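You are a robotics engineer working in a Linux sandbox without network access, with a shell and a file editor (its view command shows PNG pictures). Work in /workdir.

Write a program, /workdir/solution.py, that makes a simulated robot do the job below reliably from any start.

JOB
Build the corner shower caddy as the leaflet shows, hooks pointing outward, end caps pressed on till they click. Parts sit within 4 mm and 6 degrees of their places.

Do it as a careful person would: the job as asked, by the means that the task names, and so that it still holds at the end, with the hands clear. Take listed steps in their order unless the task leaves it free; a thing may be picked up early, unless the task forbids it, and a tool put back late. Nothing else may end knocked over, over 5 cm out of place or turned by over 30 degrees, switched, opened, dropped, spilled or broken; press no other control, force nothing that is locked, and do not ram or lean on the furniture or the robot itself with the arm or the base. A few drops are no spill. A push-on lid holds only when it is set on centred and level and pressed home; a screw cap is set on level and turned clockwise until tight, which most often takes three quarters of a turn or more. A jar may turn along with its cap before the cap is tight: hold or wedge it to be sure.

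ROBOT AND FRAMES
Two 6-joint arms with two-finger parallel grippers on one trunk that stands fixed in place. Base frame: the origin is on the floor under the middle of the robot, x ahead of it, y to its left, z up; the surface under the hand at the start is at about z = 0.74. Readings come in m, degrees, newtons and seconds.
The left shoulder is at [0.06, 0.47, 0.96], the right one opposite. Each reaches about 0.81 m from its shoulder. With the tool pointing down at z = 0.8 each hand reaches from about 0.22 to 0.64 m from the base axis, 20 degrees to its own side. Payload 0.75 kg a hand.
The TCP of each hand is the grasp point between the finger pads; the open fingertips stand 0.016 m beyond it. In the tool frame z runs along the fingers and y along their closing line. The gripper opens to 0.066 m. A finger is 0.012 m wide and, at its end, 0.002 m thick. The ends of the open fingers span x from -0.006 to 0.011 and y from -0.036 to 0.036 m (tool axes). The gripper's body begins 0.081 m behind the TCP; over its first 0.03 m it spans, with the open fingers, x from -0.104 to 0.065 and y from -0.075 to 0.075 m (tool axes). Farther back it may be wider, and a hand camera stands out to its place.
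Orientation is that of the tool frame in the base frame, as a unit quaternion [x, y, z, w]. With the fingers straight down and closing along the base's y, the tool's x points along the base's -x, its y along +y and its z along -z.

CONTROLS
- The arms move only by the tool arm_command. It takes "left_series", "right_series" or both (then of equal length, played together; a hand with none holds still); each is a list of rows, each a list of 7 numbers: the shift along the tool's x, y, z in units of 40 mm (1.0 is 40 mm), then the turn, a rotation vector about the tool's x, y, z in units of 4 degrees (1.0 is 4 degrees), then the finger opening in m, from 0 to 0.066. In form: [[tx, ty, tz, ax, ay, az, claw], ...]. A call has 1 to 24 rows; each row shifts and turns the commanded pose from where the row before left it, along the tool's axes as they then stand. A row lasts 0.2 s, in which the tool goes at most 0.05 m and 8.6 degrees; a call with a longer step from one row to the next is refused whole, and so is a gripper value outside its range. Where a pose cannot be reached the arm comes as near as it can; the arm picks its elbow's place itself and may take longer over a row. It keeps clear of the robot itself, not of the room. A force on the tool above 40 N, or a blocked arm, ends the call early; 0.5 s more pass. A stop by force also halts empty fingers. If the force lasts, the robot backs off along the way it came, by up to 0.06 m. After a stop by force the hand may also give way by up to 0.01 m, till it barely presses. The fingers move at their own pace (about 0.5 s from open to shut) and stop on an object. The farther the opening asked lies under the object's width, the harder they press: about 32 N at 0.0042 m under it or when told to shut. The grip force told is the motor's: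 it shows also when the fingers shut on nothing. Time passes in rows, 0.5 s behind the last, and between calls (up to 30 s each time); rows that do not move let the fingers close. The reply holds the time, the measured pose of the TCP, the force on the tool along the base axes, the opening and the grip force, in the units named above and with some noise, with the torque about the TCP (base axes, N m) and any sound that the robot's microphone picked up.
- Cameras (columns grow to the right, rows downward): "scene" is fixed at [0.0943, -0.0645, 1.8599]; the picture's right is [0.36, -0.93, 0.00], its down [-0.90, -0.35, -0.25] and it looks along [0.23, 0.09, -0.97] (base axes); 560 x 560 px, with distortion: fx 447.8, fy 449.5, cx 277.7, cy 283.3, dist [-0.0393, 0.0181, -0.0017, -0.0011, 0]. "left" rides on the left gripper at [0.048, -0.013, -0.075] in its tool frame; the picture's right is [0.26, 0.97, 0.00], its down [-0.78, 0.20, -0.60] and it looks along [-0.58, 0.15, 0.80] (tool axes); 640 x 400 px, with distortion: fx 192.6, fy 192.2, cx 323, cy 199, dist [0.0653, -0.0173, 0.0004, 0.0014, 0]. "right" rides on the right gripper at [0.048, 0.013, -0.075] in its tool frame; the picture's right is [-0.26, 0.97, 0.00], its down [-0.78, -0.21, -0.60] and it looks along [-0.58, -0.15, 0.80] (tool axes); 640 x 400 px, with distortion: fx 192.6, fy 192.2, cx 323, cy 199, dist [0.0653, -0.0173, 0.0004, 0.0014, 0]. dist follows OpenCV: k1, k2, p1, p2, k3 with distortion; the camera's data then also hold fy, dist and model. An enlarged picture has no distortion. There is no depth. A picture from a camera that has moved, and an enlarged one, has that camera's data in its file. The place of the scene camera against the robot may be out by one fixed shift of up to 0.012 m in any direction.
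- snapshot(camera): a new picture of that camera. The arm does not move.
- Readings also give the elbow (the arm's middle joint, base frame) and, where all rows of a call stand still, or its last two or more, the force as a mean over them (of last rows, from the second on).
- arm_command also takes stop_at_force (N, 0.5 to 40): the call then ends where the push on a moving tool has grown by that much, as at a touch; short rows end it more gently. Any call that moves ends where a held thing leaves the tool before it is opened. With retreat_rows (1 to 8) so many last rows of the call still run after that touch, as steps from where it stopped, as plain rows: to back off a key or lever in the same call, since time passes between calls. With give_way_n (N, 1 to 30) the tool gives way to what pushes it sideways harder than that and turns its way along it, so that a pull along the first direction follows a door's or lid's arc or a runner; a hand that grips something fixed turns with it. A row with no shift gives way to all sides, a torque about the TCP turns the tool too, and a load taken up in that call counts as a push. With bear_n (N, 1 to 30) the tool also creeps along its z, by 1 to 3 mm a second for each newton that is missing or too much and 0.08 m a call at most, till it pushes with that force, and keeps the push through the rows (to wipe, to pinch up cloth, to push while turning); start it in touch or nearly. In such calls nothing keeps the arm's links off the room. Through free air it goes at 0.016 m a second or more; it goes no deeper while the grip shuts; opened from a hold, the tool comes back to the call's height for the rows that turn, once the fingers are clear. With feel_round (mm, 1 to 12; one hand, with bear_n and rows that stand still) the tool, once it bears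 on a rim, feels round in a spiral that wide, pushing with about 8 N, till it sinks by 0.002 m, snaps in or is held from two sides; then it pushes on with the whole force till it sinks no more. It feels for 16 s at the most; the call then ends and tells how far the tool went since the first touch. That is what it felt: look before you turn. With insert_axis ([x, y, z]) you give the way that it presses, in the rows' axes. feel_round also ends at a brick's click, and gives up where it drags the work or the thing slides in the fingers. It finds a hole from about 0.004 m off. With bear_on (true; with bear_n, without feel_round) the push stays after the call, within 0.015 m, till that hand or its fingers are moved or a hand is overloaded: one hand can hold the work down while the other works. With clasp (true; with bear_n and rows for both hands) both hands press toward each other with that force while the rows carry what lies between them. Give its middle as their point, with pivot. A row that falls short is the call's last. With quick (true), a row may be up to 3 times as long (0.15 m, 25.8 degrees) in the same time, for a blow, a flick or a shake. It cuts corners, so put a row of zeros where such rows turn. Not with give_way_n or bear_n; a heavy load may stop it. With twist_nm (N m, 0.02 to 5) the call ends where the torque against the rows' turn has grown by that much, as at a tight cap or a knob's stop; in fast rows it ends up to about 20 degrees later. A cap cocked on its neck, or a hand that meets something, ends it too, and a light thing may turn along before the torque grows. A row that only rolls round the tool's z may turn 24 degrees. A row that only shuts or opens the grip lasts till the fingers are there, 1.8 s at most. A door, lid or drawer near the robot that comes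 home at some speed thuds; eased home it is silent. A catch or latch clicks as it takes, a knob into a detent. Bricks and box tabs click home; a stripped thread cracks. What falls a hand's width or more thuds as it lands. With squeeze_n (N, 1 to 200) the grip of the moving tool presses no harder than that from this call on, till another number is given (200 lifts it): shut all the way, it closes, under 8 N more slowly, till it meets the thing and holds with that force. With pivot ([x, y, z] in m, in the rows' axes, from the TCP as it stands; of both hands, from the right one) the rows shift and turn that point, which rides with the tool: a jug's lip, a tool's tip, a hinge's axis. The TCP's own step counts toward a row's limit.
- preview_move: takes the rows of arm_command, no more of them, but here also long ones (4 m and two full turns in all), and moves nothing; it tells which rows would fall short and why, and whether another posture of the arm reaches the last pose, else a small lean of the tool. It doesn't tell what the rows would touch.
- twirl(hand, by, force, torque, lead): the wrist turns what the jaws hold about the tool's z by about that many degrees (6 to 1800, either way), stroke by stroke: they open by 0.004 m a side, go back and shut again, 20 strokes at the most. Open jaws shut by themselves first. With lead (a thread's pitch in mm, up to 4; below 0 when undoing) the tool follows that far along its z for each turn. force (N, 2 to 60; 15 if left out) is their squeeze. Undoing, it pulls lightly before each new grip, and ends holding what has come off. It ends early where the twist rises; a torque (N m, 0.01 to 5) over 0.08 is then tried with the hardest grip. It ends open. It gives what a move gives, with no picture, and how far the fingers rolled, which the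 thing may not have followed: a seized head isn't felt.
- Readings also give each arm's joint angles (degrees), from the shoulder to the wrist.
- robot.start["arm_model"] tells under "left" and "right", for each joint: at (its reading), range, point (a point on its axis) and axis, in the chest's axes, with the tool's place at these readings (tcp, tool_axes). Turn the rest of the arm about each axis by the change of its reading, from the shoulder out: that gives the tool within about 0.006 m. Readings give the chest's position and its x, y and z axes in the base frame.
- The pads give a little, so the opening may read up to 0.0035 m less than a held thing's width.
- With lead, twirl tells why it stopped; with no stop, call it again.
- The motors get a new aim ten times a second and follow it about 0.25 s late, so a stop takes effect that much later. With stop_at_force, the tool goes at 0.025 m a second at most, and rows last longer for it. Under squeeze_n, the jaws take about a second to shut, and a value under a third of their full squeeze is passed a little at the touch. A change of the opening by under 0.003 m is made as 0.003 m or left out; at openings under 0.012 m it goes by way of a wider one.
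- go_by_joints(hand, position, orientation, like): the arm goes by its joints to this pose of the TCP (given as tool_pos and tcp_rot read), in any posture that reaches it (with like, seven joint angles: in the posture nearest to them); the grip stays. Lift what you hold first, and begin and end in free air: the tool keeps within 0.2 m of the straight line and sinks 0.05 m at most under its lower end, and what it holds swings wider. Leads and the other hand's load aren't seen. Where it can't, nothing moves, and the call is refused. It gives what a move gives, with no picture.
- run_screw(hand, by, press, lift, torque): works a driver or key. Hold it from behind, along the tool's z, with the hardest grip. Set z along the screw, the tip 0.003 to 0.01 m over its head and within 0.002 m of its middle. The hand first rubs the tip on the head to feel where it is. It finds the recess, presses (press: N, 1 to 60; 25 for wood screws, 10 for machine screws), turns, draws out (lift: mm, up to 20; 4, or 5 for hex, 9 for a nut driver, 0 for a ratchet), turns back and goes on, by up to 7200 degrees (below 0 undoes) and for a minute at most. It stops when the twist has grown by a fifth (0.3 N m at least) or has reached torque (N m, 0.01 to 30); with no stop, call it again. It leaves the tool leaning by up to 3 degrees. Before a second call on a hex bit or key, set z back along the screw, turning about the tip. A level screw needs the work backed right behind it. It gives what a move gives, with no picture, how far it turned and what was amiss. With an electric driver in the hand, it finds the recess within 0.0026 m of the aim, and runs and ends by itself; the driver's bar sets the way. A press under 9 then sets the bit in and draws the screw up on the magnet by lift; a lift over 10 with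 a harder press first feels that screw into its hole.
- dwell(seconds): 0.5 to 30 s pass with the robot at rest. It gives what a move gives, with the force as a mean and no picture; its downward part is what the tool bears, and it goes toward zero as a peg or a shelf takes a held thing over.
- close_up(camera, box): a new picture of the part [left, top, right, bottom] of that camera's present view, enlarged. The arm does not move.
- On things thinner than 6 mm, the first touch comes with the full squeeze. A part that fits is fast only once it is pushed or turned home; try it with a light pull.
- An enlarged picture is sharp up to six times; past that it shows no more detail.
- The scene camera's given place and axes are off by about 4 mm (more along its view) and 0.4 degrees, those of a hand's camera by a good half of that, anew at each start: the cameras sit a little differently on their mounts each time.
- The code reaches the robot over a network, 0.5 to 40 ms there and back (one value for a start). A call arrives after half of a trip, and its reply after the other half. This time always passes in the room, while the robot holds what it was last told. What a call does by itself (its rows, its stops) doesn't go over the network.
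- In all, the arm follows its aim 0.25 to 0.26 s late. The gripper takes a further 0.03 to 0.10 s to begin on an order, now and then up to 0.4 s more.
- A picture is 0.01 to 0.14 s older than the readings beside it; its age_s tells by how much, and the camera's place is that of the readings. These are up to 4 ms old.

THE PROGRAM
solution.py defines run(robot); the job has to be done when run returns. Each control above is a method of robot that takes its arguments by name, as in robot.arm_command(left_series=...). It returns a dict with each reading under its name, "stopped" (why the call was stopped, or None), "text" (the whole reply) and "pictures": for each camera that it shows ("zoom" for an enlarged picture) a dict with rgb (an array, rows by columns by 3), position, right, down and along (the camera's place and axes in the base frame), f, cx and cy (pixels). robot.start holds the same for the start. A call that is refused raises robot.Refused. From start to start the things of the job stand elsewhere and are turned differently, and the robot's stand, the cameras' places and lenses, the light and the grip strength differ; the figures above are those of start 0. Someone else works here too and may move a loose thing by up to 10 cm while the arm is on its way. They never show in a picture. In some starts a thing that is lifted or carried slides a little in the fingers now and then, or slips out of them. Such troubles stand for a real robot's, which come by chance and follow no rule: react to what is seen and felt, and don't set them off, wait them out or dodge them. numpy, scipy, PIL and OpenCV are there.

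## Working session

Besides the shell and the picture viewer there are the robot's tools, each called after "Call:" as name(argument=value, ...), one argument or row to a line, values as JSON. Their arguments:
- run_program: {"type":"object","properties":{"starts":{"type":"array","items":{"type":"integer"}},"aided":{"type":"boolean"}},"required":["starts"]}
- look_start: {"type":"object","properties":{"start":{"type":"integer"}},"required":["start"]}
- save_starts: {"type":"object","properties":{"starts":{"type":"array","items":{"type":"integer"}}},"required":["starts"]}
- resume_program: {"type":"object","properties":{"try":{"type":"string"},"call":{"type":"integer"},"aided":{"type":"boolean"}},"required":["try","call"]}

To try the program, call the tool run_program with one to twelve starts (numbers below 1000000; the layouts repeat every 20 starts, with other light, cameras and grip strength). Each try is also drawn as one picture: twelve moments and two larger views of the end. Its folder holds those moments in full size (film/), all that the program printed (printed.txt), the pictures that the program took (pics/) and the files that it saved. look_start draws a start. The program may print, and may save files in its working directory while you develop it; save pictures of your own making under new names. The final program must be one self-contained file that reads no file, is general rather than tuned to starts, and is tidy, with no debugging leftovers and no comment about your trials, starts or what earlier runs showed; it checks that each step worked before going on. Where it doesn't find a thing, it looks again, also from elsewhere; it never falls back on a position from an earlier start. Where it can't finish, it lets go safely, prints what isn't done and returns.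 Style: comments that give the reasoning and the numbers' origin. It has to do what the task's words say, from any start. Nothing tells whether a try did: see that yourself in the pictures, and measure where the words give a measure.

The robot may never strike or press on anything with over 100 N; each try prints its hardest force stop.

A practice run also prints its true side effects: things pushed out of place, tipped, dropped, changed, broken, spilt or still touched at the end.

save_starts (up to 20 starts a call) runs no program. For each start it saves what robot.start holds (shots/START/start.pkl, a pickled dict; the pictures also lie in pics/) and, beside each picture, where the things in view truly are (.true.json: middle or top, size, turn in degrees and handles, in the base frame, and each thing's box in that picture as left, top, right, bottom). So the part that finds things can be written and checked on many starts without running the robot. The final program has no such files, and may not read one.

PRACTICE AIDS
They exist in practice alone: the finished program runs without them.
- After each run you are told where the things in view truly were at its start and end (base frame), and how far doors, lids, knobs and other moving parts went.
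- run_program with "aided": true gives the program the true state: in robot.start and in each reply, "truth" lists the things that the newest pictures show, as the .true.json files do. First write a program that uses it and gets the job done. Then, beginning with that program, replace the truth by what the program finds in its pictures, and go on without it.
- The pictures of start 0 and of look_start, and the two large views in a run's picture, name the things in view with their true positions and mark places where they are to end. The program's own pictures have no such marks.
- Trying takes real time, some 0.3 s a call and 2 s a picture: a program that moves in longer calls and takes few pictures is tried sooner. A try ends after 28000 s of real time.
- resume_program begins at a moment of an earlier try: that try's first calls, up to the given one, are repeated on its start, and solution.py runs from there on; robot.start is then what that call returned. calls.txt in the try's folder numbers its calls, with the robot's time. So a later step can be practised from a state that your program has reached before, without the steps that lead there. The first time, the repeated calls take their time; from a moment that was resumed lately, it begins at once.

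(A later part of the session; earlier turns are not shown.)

```bash
cd /workdir && cat > dev/res.sh <<'E'
for d in runs/$1_start*; do echo == $d; grep -E "RESULT|FALLEN|ROUGH|TEXT|MISHAP|HAND OVER|DROPPING|PRINT|PRESS HOME" $d/log.txt | grep -v -E "heard: (thud|snap)" | grep -v -E "$2" | sed -E 's/^ *([0-9]+) +[0-9]+ +/\1 /; s/ \[[^]]*\] ([0-9.-]+)$/ h\1/; s/there is no way to take the .*/noway/' | cut -c1-120; done
E
sh dev/res.sh 034 DROPPING
```

```text
== runs/034_start60
59 RESULT MISHAP hook GAVE UP
81 FALLEN end cap 0.94 [ 0.27 -0.28  0.75] 89 h6.35
81 RESULT end cap scans 1 tilt 89 None
81 ROUGH end cap
89 RESULT MISHAP end cap the fingers missed the end cap
110 FALLEN brush pot 0.42 [ 0.21 -0.34  0.79] 174 h16.52
119 FALLEN brush pot 0.48 [ 0.23 -0.32  0.74] 21 h15.14
119 RESULT MISHAP brush pot GAVE UP
151 FALLEN short leg 0.51 [0.63 0.16 0.73] 58 h2.05
151 RESULT MISHAP short leg GAVE UP
171 RESULT long leg scans 1 tilt 2 plain
172 PRINT Not done: drip pan, long leg, long leg, long leg, hook shelf, hook, hook, short leg, short leg, short leg, soa
== runs/034_start62
60 FALLEN hook 0.85 [ 0.49 -0.32  0.75] 117 h9.28
60 RESULT hook scans 1 tilt 117 makeshift
76 RESULT end cap scans 1 tilt 11 plain
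96 FALLEN brush pot 0.81 [ 0.43 -0.3   0.76] 89 h13.59
96 RESULT brush pot scans 2 tilt 89 makeshift
122 FALLEN short leg 0.42 [ 0.31 -0.06  0.76] 101 h3.56
124 RESULT MISHAP short leg GAVE UP
144 RESULT long leg scans 1 tilt 2 plain
145 PRINT Not done: drip pan, long leg, long leg, long leg, hook shelf, hook, hook, short leg, short leg, short leg, soa
== runs/034_start65
52 FALLEN hook 0.92 [ 0.44 -0.37  0.75] 89 h3.67
52 RESULT hook scans 1 tilt 89 makeshift
68 RESULT end cap scans 1 tilt 4 plain
88 FALLEN brush pot 0.87 [ 0.43 -0.28  0.76] 87 h20.07
88 RESULT brush pot scans 2 tilt 87 plain
110 FALLEN short leg 0.73 [0.39 0.17 0.76] 101 h20.97
110 RESULT short leg scans 1 tilt 101 makeshift
133 FALLEN long leg 0.6 [0.48 0.22 0.75] 84 h23.36
137 FALLEN long leg 0.41 [0.28 0.26 0.76] 104 h13.26
145 FALLEN long leg 0.61 [0.48 0.22 0.75] 84 h20.34
152 FALLEN long leg 0.61 [0.48 0.22 0.75] 84 h22.37
156 FALLEN long leg 0.24 [0.23 0.38 0.79] 137 h6.88
163 FALLEN long leg 0.82 [0.4  0.28 0.76] 96 h10.97
163 RESULT long leg scans 4 tilt 96 makeshift
165 PRINT Not done: drip pan, long leg, long leg, long leg, hook shelf, hook, hook, short leg, short leg, short leg, soa
== runs/034_start66
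62 FALLEN hook 0.91 [ 0.5  -0.48  0.75] 87 h3.99
62 RESULT hook scans 2 tilt 87 makeshift
83 FALLEN end cap 0.95 [ 0.39 -0.27  0.75] 87 h6.5
83 RESULT end cap scans 1 tilt 87 plain
100 RESULT brush pot scans 2 tilt 0 plain
117 RESULT short leg scans 1 tilt 2 plain
138 FALLEN long leg 0.33 [0.26 0.27 0.71] 2 h16.81
142 FALLEN long leg 0.4 [0.27 0.25 0.75] 44 h29.88
151 FALLEN long leg 0.37 [0.17 0.34 0.75] 89 h12.93
154 RESULT MISHAP long leg GAVE UP
157 PRINT Not done: drip pan, long leg, long leg, long leg, hook shelf, hook, hook, short leg, short leg, short leg, soa
== runs/034_start67
54 FALLEN hook 0.94 [ 0.33 -0.35  0.75] 88 h5.62
54 RESULT hook scans 1 tilt 88 makeshift
70 RESULT end cap scans 1 tilt 3 plain
89 FALLEN brush pot 0.79 [ 0.41 -0.28  0.76] 88 h10.24
89 RESULT brush pot scans 2 tilt 88 plain
107 RESULT short leg scans 1 tilt 1 plain
128 FALLEN long leg 0.43 [0.35 0.01 0.75] 57 h25.7
136 FALLEN long leg 0.27 [0.24 0.34 0.69] 10 h6.06
139 RESULT MISHAP long leg GAVE UP
142 PRINT Not done: drip pan, long leg, long leg, long leg, hook shelf, hook, hook, short leg, short leg, short leg, soa
```

```bash
cd /workdir && awk '$1>=81 && $1<=89' runs/034_start60/log.txt | grep -E "choose|look|at grasp|width|truth|travel" | cut -c1-150; python3 mont.py /tmp/m.jpg 3 0.6 runs/034_start60/v/0081[ab]_fallen.jpg runs/034_start60/v/008?a_pick_end_cap.jpg
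```

```text
 81  297  choose end cap 15.14 ('right', (array([11., -4., 13.]), 89, 28.52756924072469))
 81  297   travel left [0.34 0.33 1.03] room 25.0 via 0.96 [-28. -18. 116.   2.  64.   2.]
 82  309   travel right [ 0.26 -0.3   0.8 ] room 25.0 via 0.8 [ 41.   9. 138.  -1.  34.  42.]
 84  311   look pick end cap [0.95] rest [0.97]
 87  313   at grasp [-0.24 -0.62  1.  ]
 88  314   width 0.0 28.53 [-0.56 -0.85  0.61] 25.4
```

View /tmp/m.jpg

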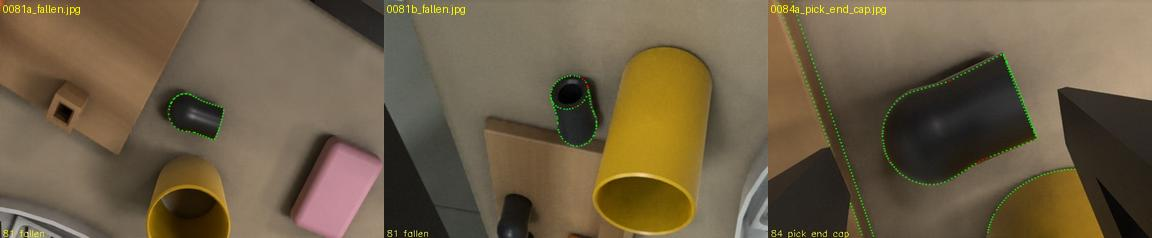

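```bash
cd /workdir && cat > /tmp/e.py <<'E'
import sys,re;sys.path.insert(0,'dev');from sub import *
cut(T,'def rough_holds(','def pushes(','''def rough_holds(thing):
    """Pinches from above, about level with the middle of a thing as it happens to lie, where it does not
    taper. The narrower it is there, the less it will swivel."""
    cloud, found = apply(thing.T, surface(thing.solids, 2)), []
    for heading, tilt, up, along in product(range(0, 360, 15), (0, 25), (0, 3, 6), (-12, 0, 12)):
        pinch = aimed(cloud.mean(0) + (turn("z", heading) @ shift(along, 0, up))[:3, 3], heading, tilt)
        x, y, z = apply(inv(pinch), cloud).T / MM
        inner, outer = (y[(np.abs(x) < half) & (z < half)] for half in (4, 7))
        if len(inner) and 8 < np.ptp(outer) < min(57, np.ptp(inner) + 1):
            width = np.ptp(outer)
            found.append(Hold(inv(thing.T) @ pinch @ shift(0, outer.min() + width / 2), width, width + 10,
                              width / 4 + abs(along) / 8 + up / 3 + tilt / 25, give=12))
    return found


''')
sub(W,'''mostly drops into it, upright or leaning."""''','''mostly drops into it, upright or leaning, or stands beside it."""''')
sub(W,"spread(3, 6, 14, 10)):","spread(3, 6, 14, 10), spread(18, 6, 1, 10)):")
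sub(W,"15 + thing.height / 4)","25 + thing.height / 4)")
s=open('dev/patch.py').read()
s='''PLANS={40:[('long leg','topple'),('end cap','topple')],
41:[('short leg','topple'),('brush pot','topple')],
42:[('hook','topple'),('end cap','topple')],
43:[('hook','pick'),('short leg','topple')],
44:[('hook','pick'),('hook','hover'),('end cap','pick')],
45:[('hook','hover'),('brush pot','hover'),('soap','hover')],
46:[('hook','pick'),('hook','pick'),('drain grid','hover')]}
'''+s[s.index('todo='):];open('dev/patch.py','w').write(s)
E
python3 /tmp/e.py; python3 build.py
```

```text
(no output)
```

Call:
run_program(
  starts=[40,41,42,43,44,45,46],
  aided=true,
)

```text
start 40: the program ran to its end; ended at 1104 s after 691 calls; force stops 0; side effects: none; picture: runs/035_start40/film.png
truly, at the start (base frame, m): caddy base middle [0.503, -0.004, 0.753], turned -91.0 degrees; hook shelf middle [0.46, 0.277, 0.75], turned -91.0 degrees; soap shelf middle [0.468, -0.336, 0.75], turned -93.0 degrees; long leg middle [0.32, 0.445, 0.812], turned -93.0 degrees; short leg middle [0.317, 0.395, 0.797], turned -93.0 degrees; long leg middle [0.311, 0.295, 0.812], turned -93.0 degrees; short leg middle [0.314, 0.345, 0.797], turned -93.0 degrees; long leg middle [0.308, 0.246, 0.812], turned -93.0 degrees; short leg middle [0.305, 0.196, 0.797], turned -93.0 degrees; flannel hook middle [0.289, -0.371, 0.777], turned -95.0 degrees; flannel hook middle [0.283, -0.43, 0.777], turned -95.0 degrees; drip pan middle [0.329, 0.098, 0.751], turned -6.0 degrees; soap pan middle [0.286, -0.013, 0.75], turned 5.0 degrees; drain grid middle [0.338, -0.107, 0.752], turned 17.0 degrees; rose soap middle [0.274, -0.19, 0.75], turned 5.0 degrees; brush pot middle [0.322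, -0.279, 0.775], turned -80.0 degrees
truly, at the end (base frame, m): caddy base middle [0.393, 0.002, 0.753], turned -91.0 degrees; hook shelf middle [0.388, 0.003, 0.86], turned -91.0 degrees; soap shelf middle [0.394, 0.003, 0.938], turned -91.0 degrees; long leg middle [0.358, -0.1, 0.812], turned -72.0 degrees; short leg middle [0.359, -0.099, 0.905], turned 134.0 degrees; long leg middle [0.36, 0.105, 0.812], turned -73.0 degrees; short leg middle [0.36, 0.105, 0.905], turned 164.0 degrees; long leg middle [0.462, 0.001, 0.812], turned 128.0 degrees; short leg middle [0.462, 0.002, 0.905], turned -17.0 degrees; flannel hook middle [0.293, 0.062, 0.859], turned -108.0 degrees; flannel hook middle [0.292, -0.056, 0.859], turned -74.0 degrees; drip pan middle [0.365, 0.002, 0.757], turned -90.0 degrees; soap pan middle [0.541, -0.088, 0.75], turned -30.0 degrees; drain grid middle [0.458, -0.504, 0.752], turned -61.0 degrees; rose soap middle [0.274, -0.19, 0.75], turned 5.0 degrees; brush pot middle [0.322, -0.279, 0.775], turned -80.0 degrees

start 41: the program ran to its end; ended at 1369 s after 851 calls; force stops 0; side effects: cc cup on the floor; picture: runs/035_start41/film.png
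truly, at the start (base frame, m): caddy base middle [0.604, -0.019, 0.753], turned -102.0 degrees; hook shelf middle [0.618, 0.31, 0.75], turned -91.0 degrees; soap shelf middle [0.628, -0.339, 0.75], turned -99.0 degrees; long leg middle [0.424, 0.401, 0.812], turned -100.0 degrees; short leg middle [0.416, 0.352, 0.797], turned -100.0 degrees; long leg middle [0.399, 0.253, 0.812], turned -100.0 degrees; short leg middle [0.408, 0.302, 0.797], turned -100.0 degrees; long leg middle [0.391, 0.204, 0.812], turned -100.0 degrees; short leg middle [0.383, 0.155, 0.797], turned -100.0 degrees; flannel hook middle [0.423, -0.44, 0.777], turned -100.0 degrees; flannel hook middle [0.412, -0.499, 0.777], turned -100.0 degrees; drip pan middle [0.402, 0.06, 0.751], turned -8.0 degrees; soap pan middle [0.383, -0.031, 0.75], turned 5.0 degrees; drain grid middle [0.365, -0.112, 0.752], turned 7.0 degrees; rose soap middle [0.427, -0.198, 0.75], turned 9.0 degrees; brush pot middle [0.472, -0.292, 0.775], turned -104.0 degrees
truly, at the end (base frame, m): caddy base middle [0.417, -0.028, 0.753], turned -91.0 degrees; hook shelf middle [0.412, -0.028, 0.86], turned -91.0 degrees; soap shelf middle [0.417, -0.027, 0.938], turned -91.0 degrees; long leg middle [0.381, -0.13, 0.812], turned -78.0 degrees; short leg middle [0.381, -0.129, 0.905], turned 133.0 degrees; long leg middle [0.385, 0.076, 0.812], turned -59.0 degrees; short leg middle [0.384, 0.075, 0.905], turned 179.0 degrees; long leg middle [0.486, -0.029, 0.812], turned 148.0 degrees; short leg middle [0.486, -0.029, 0.905], turned -148.0 degrees; flannel hook middle [0.316, 0.033, 0.859], turned -108.0 degrees; flannel hook middle [0.314, -0.085, 0.859], turned -74.0 degrees; drip pan middle [0.388, -0.028, 0.757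], turned -91.0 degrees; soap pan middle [0.375, -0.026, 0.942], turned 88.0 degrees; drain grid middle [0.476, -0.202, 0.752], turned 89.0 degrees; rose soap middle [0.389, -0.251, 0.75], turned -30.0 degrees; brush pot middle [0.395, 0.704, 0.024], turned -14.0 degrees

start 42: the program ran to its end; ended at 1506 s after 853 calls; force stops 0; side effects: none; picture: runs/035_start42/film.png
truly, at the start (base frame, m): caddy base middle [0.605, -0.026, 0.753], turned -97.0 degrees; hook shelf middle [0.628, 0.281, 0.75], turned -110.0 degrees; soap shelf middle [0.598, -0.36, 0.75], turned -77.0 degrees; long leg middle [0.403, 0.447, 0.812], turned -84.0 degrees; short leg middle [0.409, 0.397, 0.797], turned -84.0 degrees; long leg middle [0.42, 0.298, 0.812], turned -84.0 degrees; short leg middle [0.414, 0.348, 0.797], turned -84.0 degrees; long leg middle [0.425, 0.248, 0.812], turned -84.0 degrees; short leg middle [0.43, 0.199, 0.797], turned -84.0 degrees; flannel hook middle [0.416, -0.403, 0.777], turned -77.0 degrees; flannel hook middle [0.429, -0.462, 0.777], turned -77.0 degrees; drip pan middle [0.381, 0.088, 0.751], turned 20.0 degrees; soap pan middle [0.363, -0.055, 0.75], turned -10.0 degrees; drain grid middle [0.444, -0.166, 0.752], turned 20.0 degrees; rose soap middle [0.355, -0.197, 0.75], turned -7.0 degrees; brush pot middle [0.367, -0.272, 0.775], turned -107.0 degrees
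truly, at the end (base frame, m): caddy base middle [0.405, -0.003, 0.753], turned -91.0 degrees; hook shelf middle [0.401, -0.002, 0.86], turned -91.0 degrees; soap shelf middle [0.406, -0.002, 0.938], turned -91.0 degrees; long leg middle [0.369, -0.104, 0.812], turned -60.0 degrees; short leg middle [0.369, -0.104, 0.905], turned -49.0 degrees; long leg middle [0.374, 0.101, 0.812], turned -77.0 degrees; short leg middle [0.374, 0.101, 0.905], turned 163.0 degrees; long leg middle [0.474, -0.004, 0.812], turned -46.0 degrees; short leg middle [0.474, -0.004, 0.905], turned -32.0 degrees; flannel hook middle [0.306, 0.059, 0.859], turned -108.0 degrees; flannel hook middle [0.303, -0.059, 0.859], turned -74.0 degrees; drip pan middle [0.376, -0.002, 0.757], turned -91.0 degrees; soap pan middle [0.365, -0.001, 0.942], turned 88.0 degrees; drain grid middle [0.365, 0.001, 0.949], turned -94.0 degrees; rose soap middle [0.365, 0.001, 0.971], turned 86.0 degrees; brush pot middle [0.426, -0.002, 0.967], turned -1.0 degrees

start 43: the program ran to its end; ended at 1147 s after 710 calls; force stops 0; side effects: none; picture: runs/035_start43/film.png
truly, at the start (base frame, m): caddy base middle [0.573, -0.04, 0.753], turned -87.0 degrees; hook shelf middle [0.569, 0.285, 0.75], turned -84.0 degrees; soap shelf middle [0.585, -0.364, 0.75], turned -86.0 degrees; long leg middle [0.389, 0.417, 0.812], turned -83.0 degrees; short leg middle [0.395, 0.367, 0.797], turned -83.0 degrees; long leg middle [0.406, 0.268, 0.812], turned -83.0 degrees; short leg middle [0.401, 0.318, 0.797], turned -83.0 degrees; long leg middle [0.412, 0.218, 0.812], turned -83.0 degrees; short leg middle [0.418, 0.169, 0.797], turned -83.0 degrees; flannel hook middle [0.41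, -0.423, 0.777], turned -107.0 degrees; flannel hook middle [0.392, -0.48, 0.777], turned -107.0 degrees; drip pan middle [0.39, 0.069, 0.751], turned -7.0 degrees; soap pan middle [0.394, -0.018, 0.75], turned 14.0 degrees; drain grid middle [0.362, -0.109, 0.752], turned 0.0 degrees; rose soap middle [0.394, -0.184, 0.75], turned -7.0 degrees; brush pot middle [0.414, -0.302, 0.775], turned -86.0 degrees
truly, at the end (base frame, m): caddy base middle [0.406, -0.004, 0.753], turned -92.0 degrees; hook shelf middle [0.402, -0.004, 0.86], turned -92.0 degrees; soap shelf middle [0.406, -0.003, 0.938], turned -92.0 degrees; long leg middle [0.369, -0.105, 0.812], turned -60.0 degrees; short leg middle [0.369, -0.104, 0.905], turned -49.0 degrees; long leg middle [0.376, 0.1, 0.812], turned -74.0 degrees; short leg middle [0.376, 0.1, 0.905], turned 180.0 degrees; long leg middle [0.475, -0.006, 0.812], turned -47.0 degrees; short leg middle [0.475, -0.006, 0.905], turned -94.0 degrees; flannel hook middle [0.307, 0.058, 0.859], turned -109.0 degrees; flannel hook middle [0.304, -0.06, 0.859], turned -75.0 degrees; drip pan middle [0.377, -0.002, 0.757], turned -92.0 degrees; soap pan middle [0.364, -0.001, 0.942], turned 88.0 degrees; drain grid middle [0.365, -0.002, 0.949], turned 88.0 degrees; rose soap middle [0.365, -0.001, 0.971], turned 87.0 degrees; brush pot middle [0.427, -0.003, 0.967], turned -131.0 degrees

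start 44: the program ran to its end; ended at 2001 s after 1245 calls; force stops 0; side effects: none; picture: runs/035_start44/film.png
truly, at the start (base frame, m): caddy base middle [0.61, -0.056, 0.753], turned -89.0 degrees; hook shelf middle [0.562, 0.247, 0.75], turned -86.0 degrees; soap shelf middle [0.606, -0.366, 0.75], turned -84.0 degrees; long leg middle [0.389, 0.382, 0.812], turned -86.0 degrees; short leg middle [0.392, 0.332, 0.797], turned -86.0 degrees; long leg middle [0.398, 0.232, 0.812], turned -86.0 degrees; short leg middle [0.395, 0.282, 0.797], turned -86.0 degrees; long leg middle [0.401, 0.182, 0.812], turned -86.0 degrees; short leg middle [0.404, 0.132, 0.797], turned -86.0 degrees; flannel hook middle [0.393, -0.413, 0.777], turned -86.0 degrees; flannel hook middle [0.396, -0.473, 0.777], turned -86.0 degrees; drip pan middle [0.398, 0.052, 0.751], turned 1.0 degrees; soap pan middle [0.371, -0.03, 0.75], turned 12.0 degrees; drain grid middle [0.406, -0.116, 0.752], turned -6.0 degrees; rose soap middle [0.437, -0.19, 0.75], turned -8.0 degrees; brush pot middle [0.356, -0.287, 0.775], turned -82.0 degrees
truly, at the end (base frame, m): caddy base middle [0.413, -0.051, 0.753], turned -91.0 degrees; hook shelf middle [0.408, -0.051, 0.86], turned -91.0 degrees; soap shelf middle [0.412, -0.051, 0.938], turned -91.0 degrees; long leg middle [0.377, -0.153, 0.812], turned -78.0 degrees; short leg middle [0.376, -0.153, 0.905], turned -47.0 degrees; long leg middle [0.381, 0.052, 0.812], turned -45.0 degrees; short leg middle [0.381, 0.052, 0.905], turned 178.0 degrees; long leg middle [0.482, -0.052, 0.812], turned -149.0 degrees; short leg middle [0.482, -0.052, 0.905], turned -16.0 degrees; flannel hook middle [0.31, -0.107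, 0.859], turned -74.0 degrees; flannel hook middle [0.313, 0.01, 0.859], turned -108.0 degrees; drip pan middle [0.385, -0.05, 0.757], turned -91.0 degrees; soap pan middle [0.371, -0.049, 0.942], turned 89.0 degrees; drain grid middle [0.37, -0.05, 0.949], turned 89.0 degrees; rose soap middle [0.37, -0.048, 0.971], turned -92.0 degrees; brush pot middle [0.432, -0.051, 0.967], turned -144.0 degrees

start 45: the program ran to its end; ended at 1257 s after 555 calls; force stops 0; side effects: none; picture: runs/035_start45/film.png
truly, at the start (base frame, m): caddy base middle [0.607, -0.011, 0.753], turned -83.0 degrees; hook shelf middle [0.561, 0.307, 0.75], turned -99.0 degrees; soap shelf middle [0.587, -0.374, 0.75], turned -95.0 degrees; long leg middle [0.364, 0.417, 0.812], turned -85.0 degrees; short leg middle [0.368, 0.367, 0.797], turned -85.0 degrees; long leg middle [0.377, 0.267, 0.812], turned -85.0 degrees; short leg middle [0.372, 0.317, 0.797], turned -85.0 degrees; long leg middle [0.381, 0.217, 0.812], turned -85.0 degrees; short leg middle [0.385, 0.168, 0.797], turned -85.0 degrees; flannel hook middle [0.39, -0.38, 0.777], turned -79.0 degrees; flannel hook middle [0.402, -0.439, 0.777], turned -79.0 degrees; drip pan middle [0.376, 0.081, 0.751], turned -8.0 degrees; soap pan middle [0.397, -0.01, 0.75], turned -7.0 degrees; drain grid middle [0.362, -0.111, 0.752], turned 13.0 degrees; rose soap middle [0.35, -0.195, 0.75], turned -18.0 degrees; brush pot middle [0.405, -0.266, 0.775], turned -87.0 degrees
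truly, at the end (base frame, m): caddy base middle [0.403, -0.014, 0.753], turned -90.0 degrees; hook shelf middle [0.398, -0.014, 0.86], turned -90.0 degrees; soap shelf middle [0.587, -0.374, 0.75], turned -95.0 degrees; long leg middle [0.369, -0.117, 0.812], turned -59.0 degrees; short leg middle [0.367, 0.368, 0.797], turned -85.0 degrees; long leg middle [0.368, 0.089, 0.812], turned -85.0 degrees; short leg middle [0.371, 0.318, 0.797], turned -85.0 degrees; long leg middle [0.472, -0.013, 0.812], turned -44.0 degrees; short leg middle [0.384, 0.168, 0.797], turned -85.0 degrees; flannel hook middle [0.338, 0.039, 0.874], turned -119.0 degrees; flannel hook middle [0.402, -0.439, 0.777], turned -79.0 degrees; drip pan middle [0.374, -0.014, 0.757], turned -90.0 degrees; soap pan middle [0.385, -0.612, 0.75], turned 29.0 degrees; drain grid middle [0.451, -0.541, 0.752], turned -62.0 degrees; rose soap middle [0.483, -0.204, 0.75], turned 90.0 degrees; brush pot middle [0.405, -0.266, 0.775], turned -87.0 degrees

start 46: the program ran to its end; ended at 685 s after 370 calls; force stops 0; side effects: none; picture: runs/035_start46/film.png
truly, at the start (base frame, m): caddy base middle [0.614, -0.029, 0.753], turned -84.0 degrees; hook shelf middle [0.578, 0.289, 0.75], turned -64.0 degrees; soap shelf middle [0.597, -0.367, 0.75], turned -97.0 degrees; long leg middle [0.357, 0.426, 0.812], turned -83.0 degrees; short leg middle [0.363, 0.376, 0.797], turned -83.0 degrees; long leg middle [0.375, 0.277, 0.812], turned -83.0 degrees; short leg middle [0.369, 0.327, 0.797], turned -83.0 degrees; long leg middle [0.381, 0.227, 0.812], turned -83.0 degrees; short leg middle [0.387, 0.178, 0.797], turned -83.0 degrees; flannel hook middle [0.416,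 -0.428, 0.777], turned -101.0 degrees; flannel hook middle [0.404, -0.486, 0.777], turned -101.0 degrees; drip pan middle [0.39, 0.073, 0.751], turned -12.0 degrees; soap pan middle [0.422, -0.012, 0.75], turned 2.0 degrees; drain grid middle [0.409, -0.097, 0.752], turned -16.0 degrees; rose soap middle [0.434, -0.168, 0.75], turned 3.0 degrees; brush pot middle [0.439, -0.273, 0.775], turned -65.0 degrees
truly, at the end (base frame, m): caddy base middle [0.414, -0.001, 0.753], turned -91.0 degrees; hook shelf middle [0.41, 0.0, 0.86], turned -90.0 degrees; soap shelf middle [0.597, -0.367, 0.75], turned -97.0 degrees; long leg middle [0.379, -0.103, 0.812], turned -62.0 degrees; short leg middle [0.362, 0.377, 0.797], turned -84.0 degrees; long leg middle [0.382, 0.102, 0.812], turned -75.0 degrees; short leg middle [0.368, 0.328, 0.797], turned -84.0 degrees; long leg middle [0.483, -0.001, 0.812], turned -44.0 degrees; short leg middle [0.385, 0.179, 0.797], turned -83.0 degrees; flannel hook middle [0.357, -0.42, 0.756], turned 122.0 degrees; flannel hook middle [0.322, -0.448, 0.753], turned 167.0 degrees; drip pan middle [0.385, -0.001, 0.757], turned -91.0 degrees; soap pan middle [0.433, -0.601, 0.75], turned -91.0 degrees; drain grid middle [0.508, -0.208, 0.752], turned 59.0 degrees; rose soap middle [0.368, -0.224, 0.75], turned -30.0 degrees; brush pot middle [0.439, -0.273, 0.775], turned -65.0 degrees
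```

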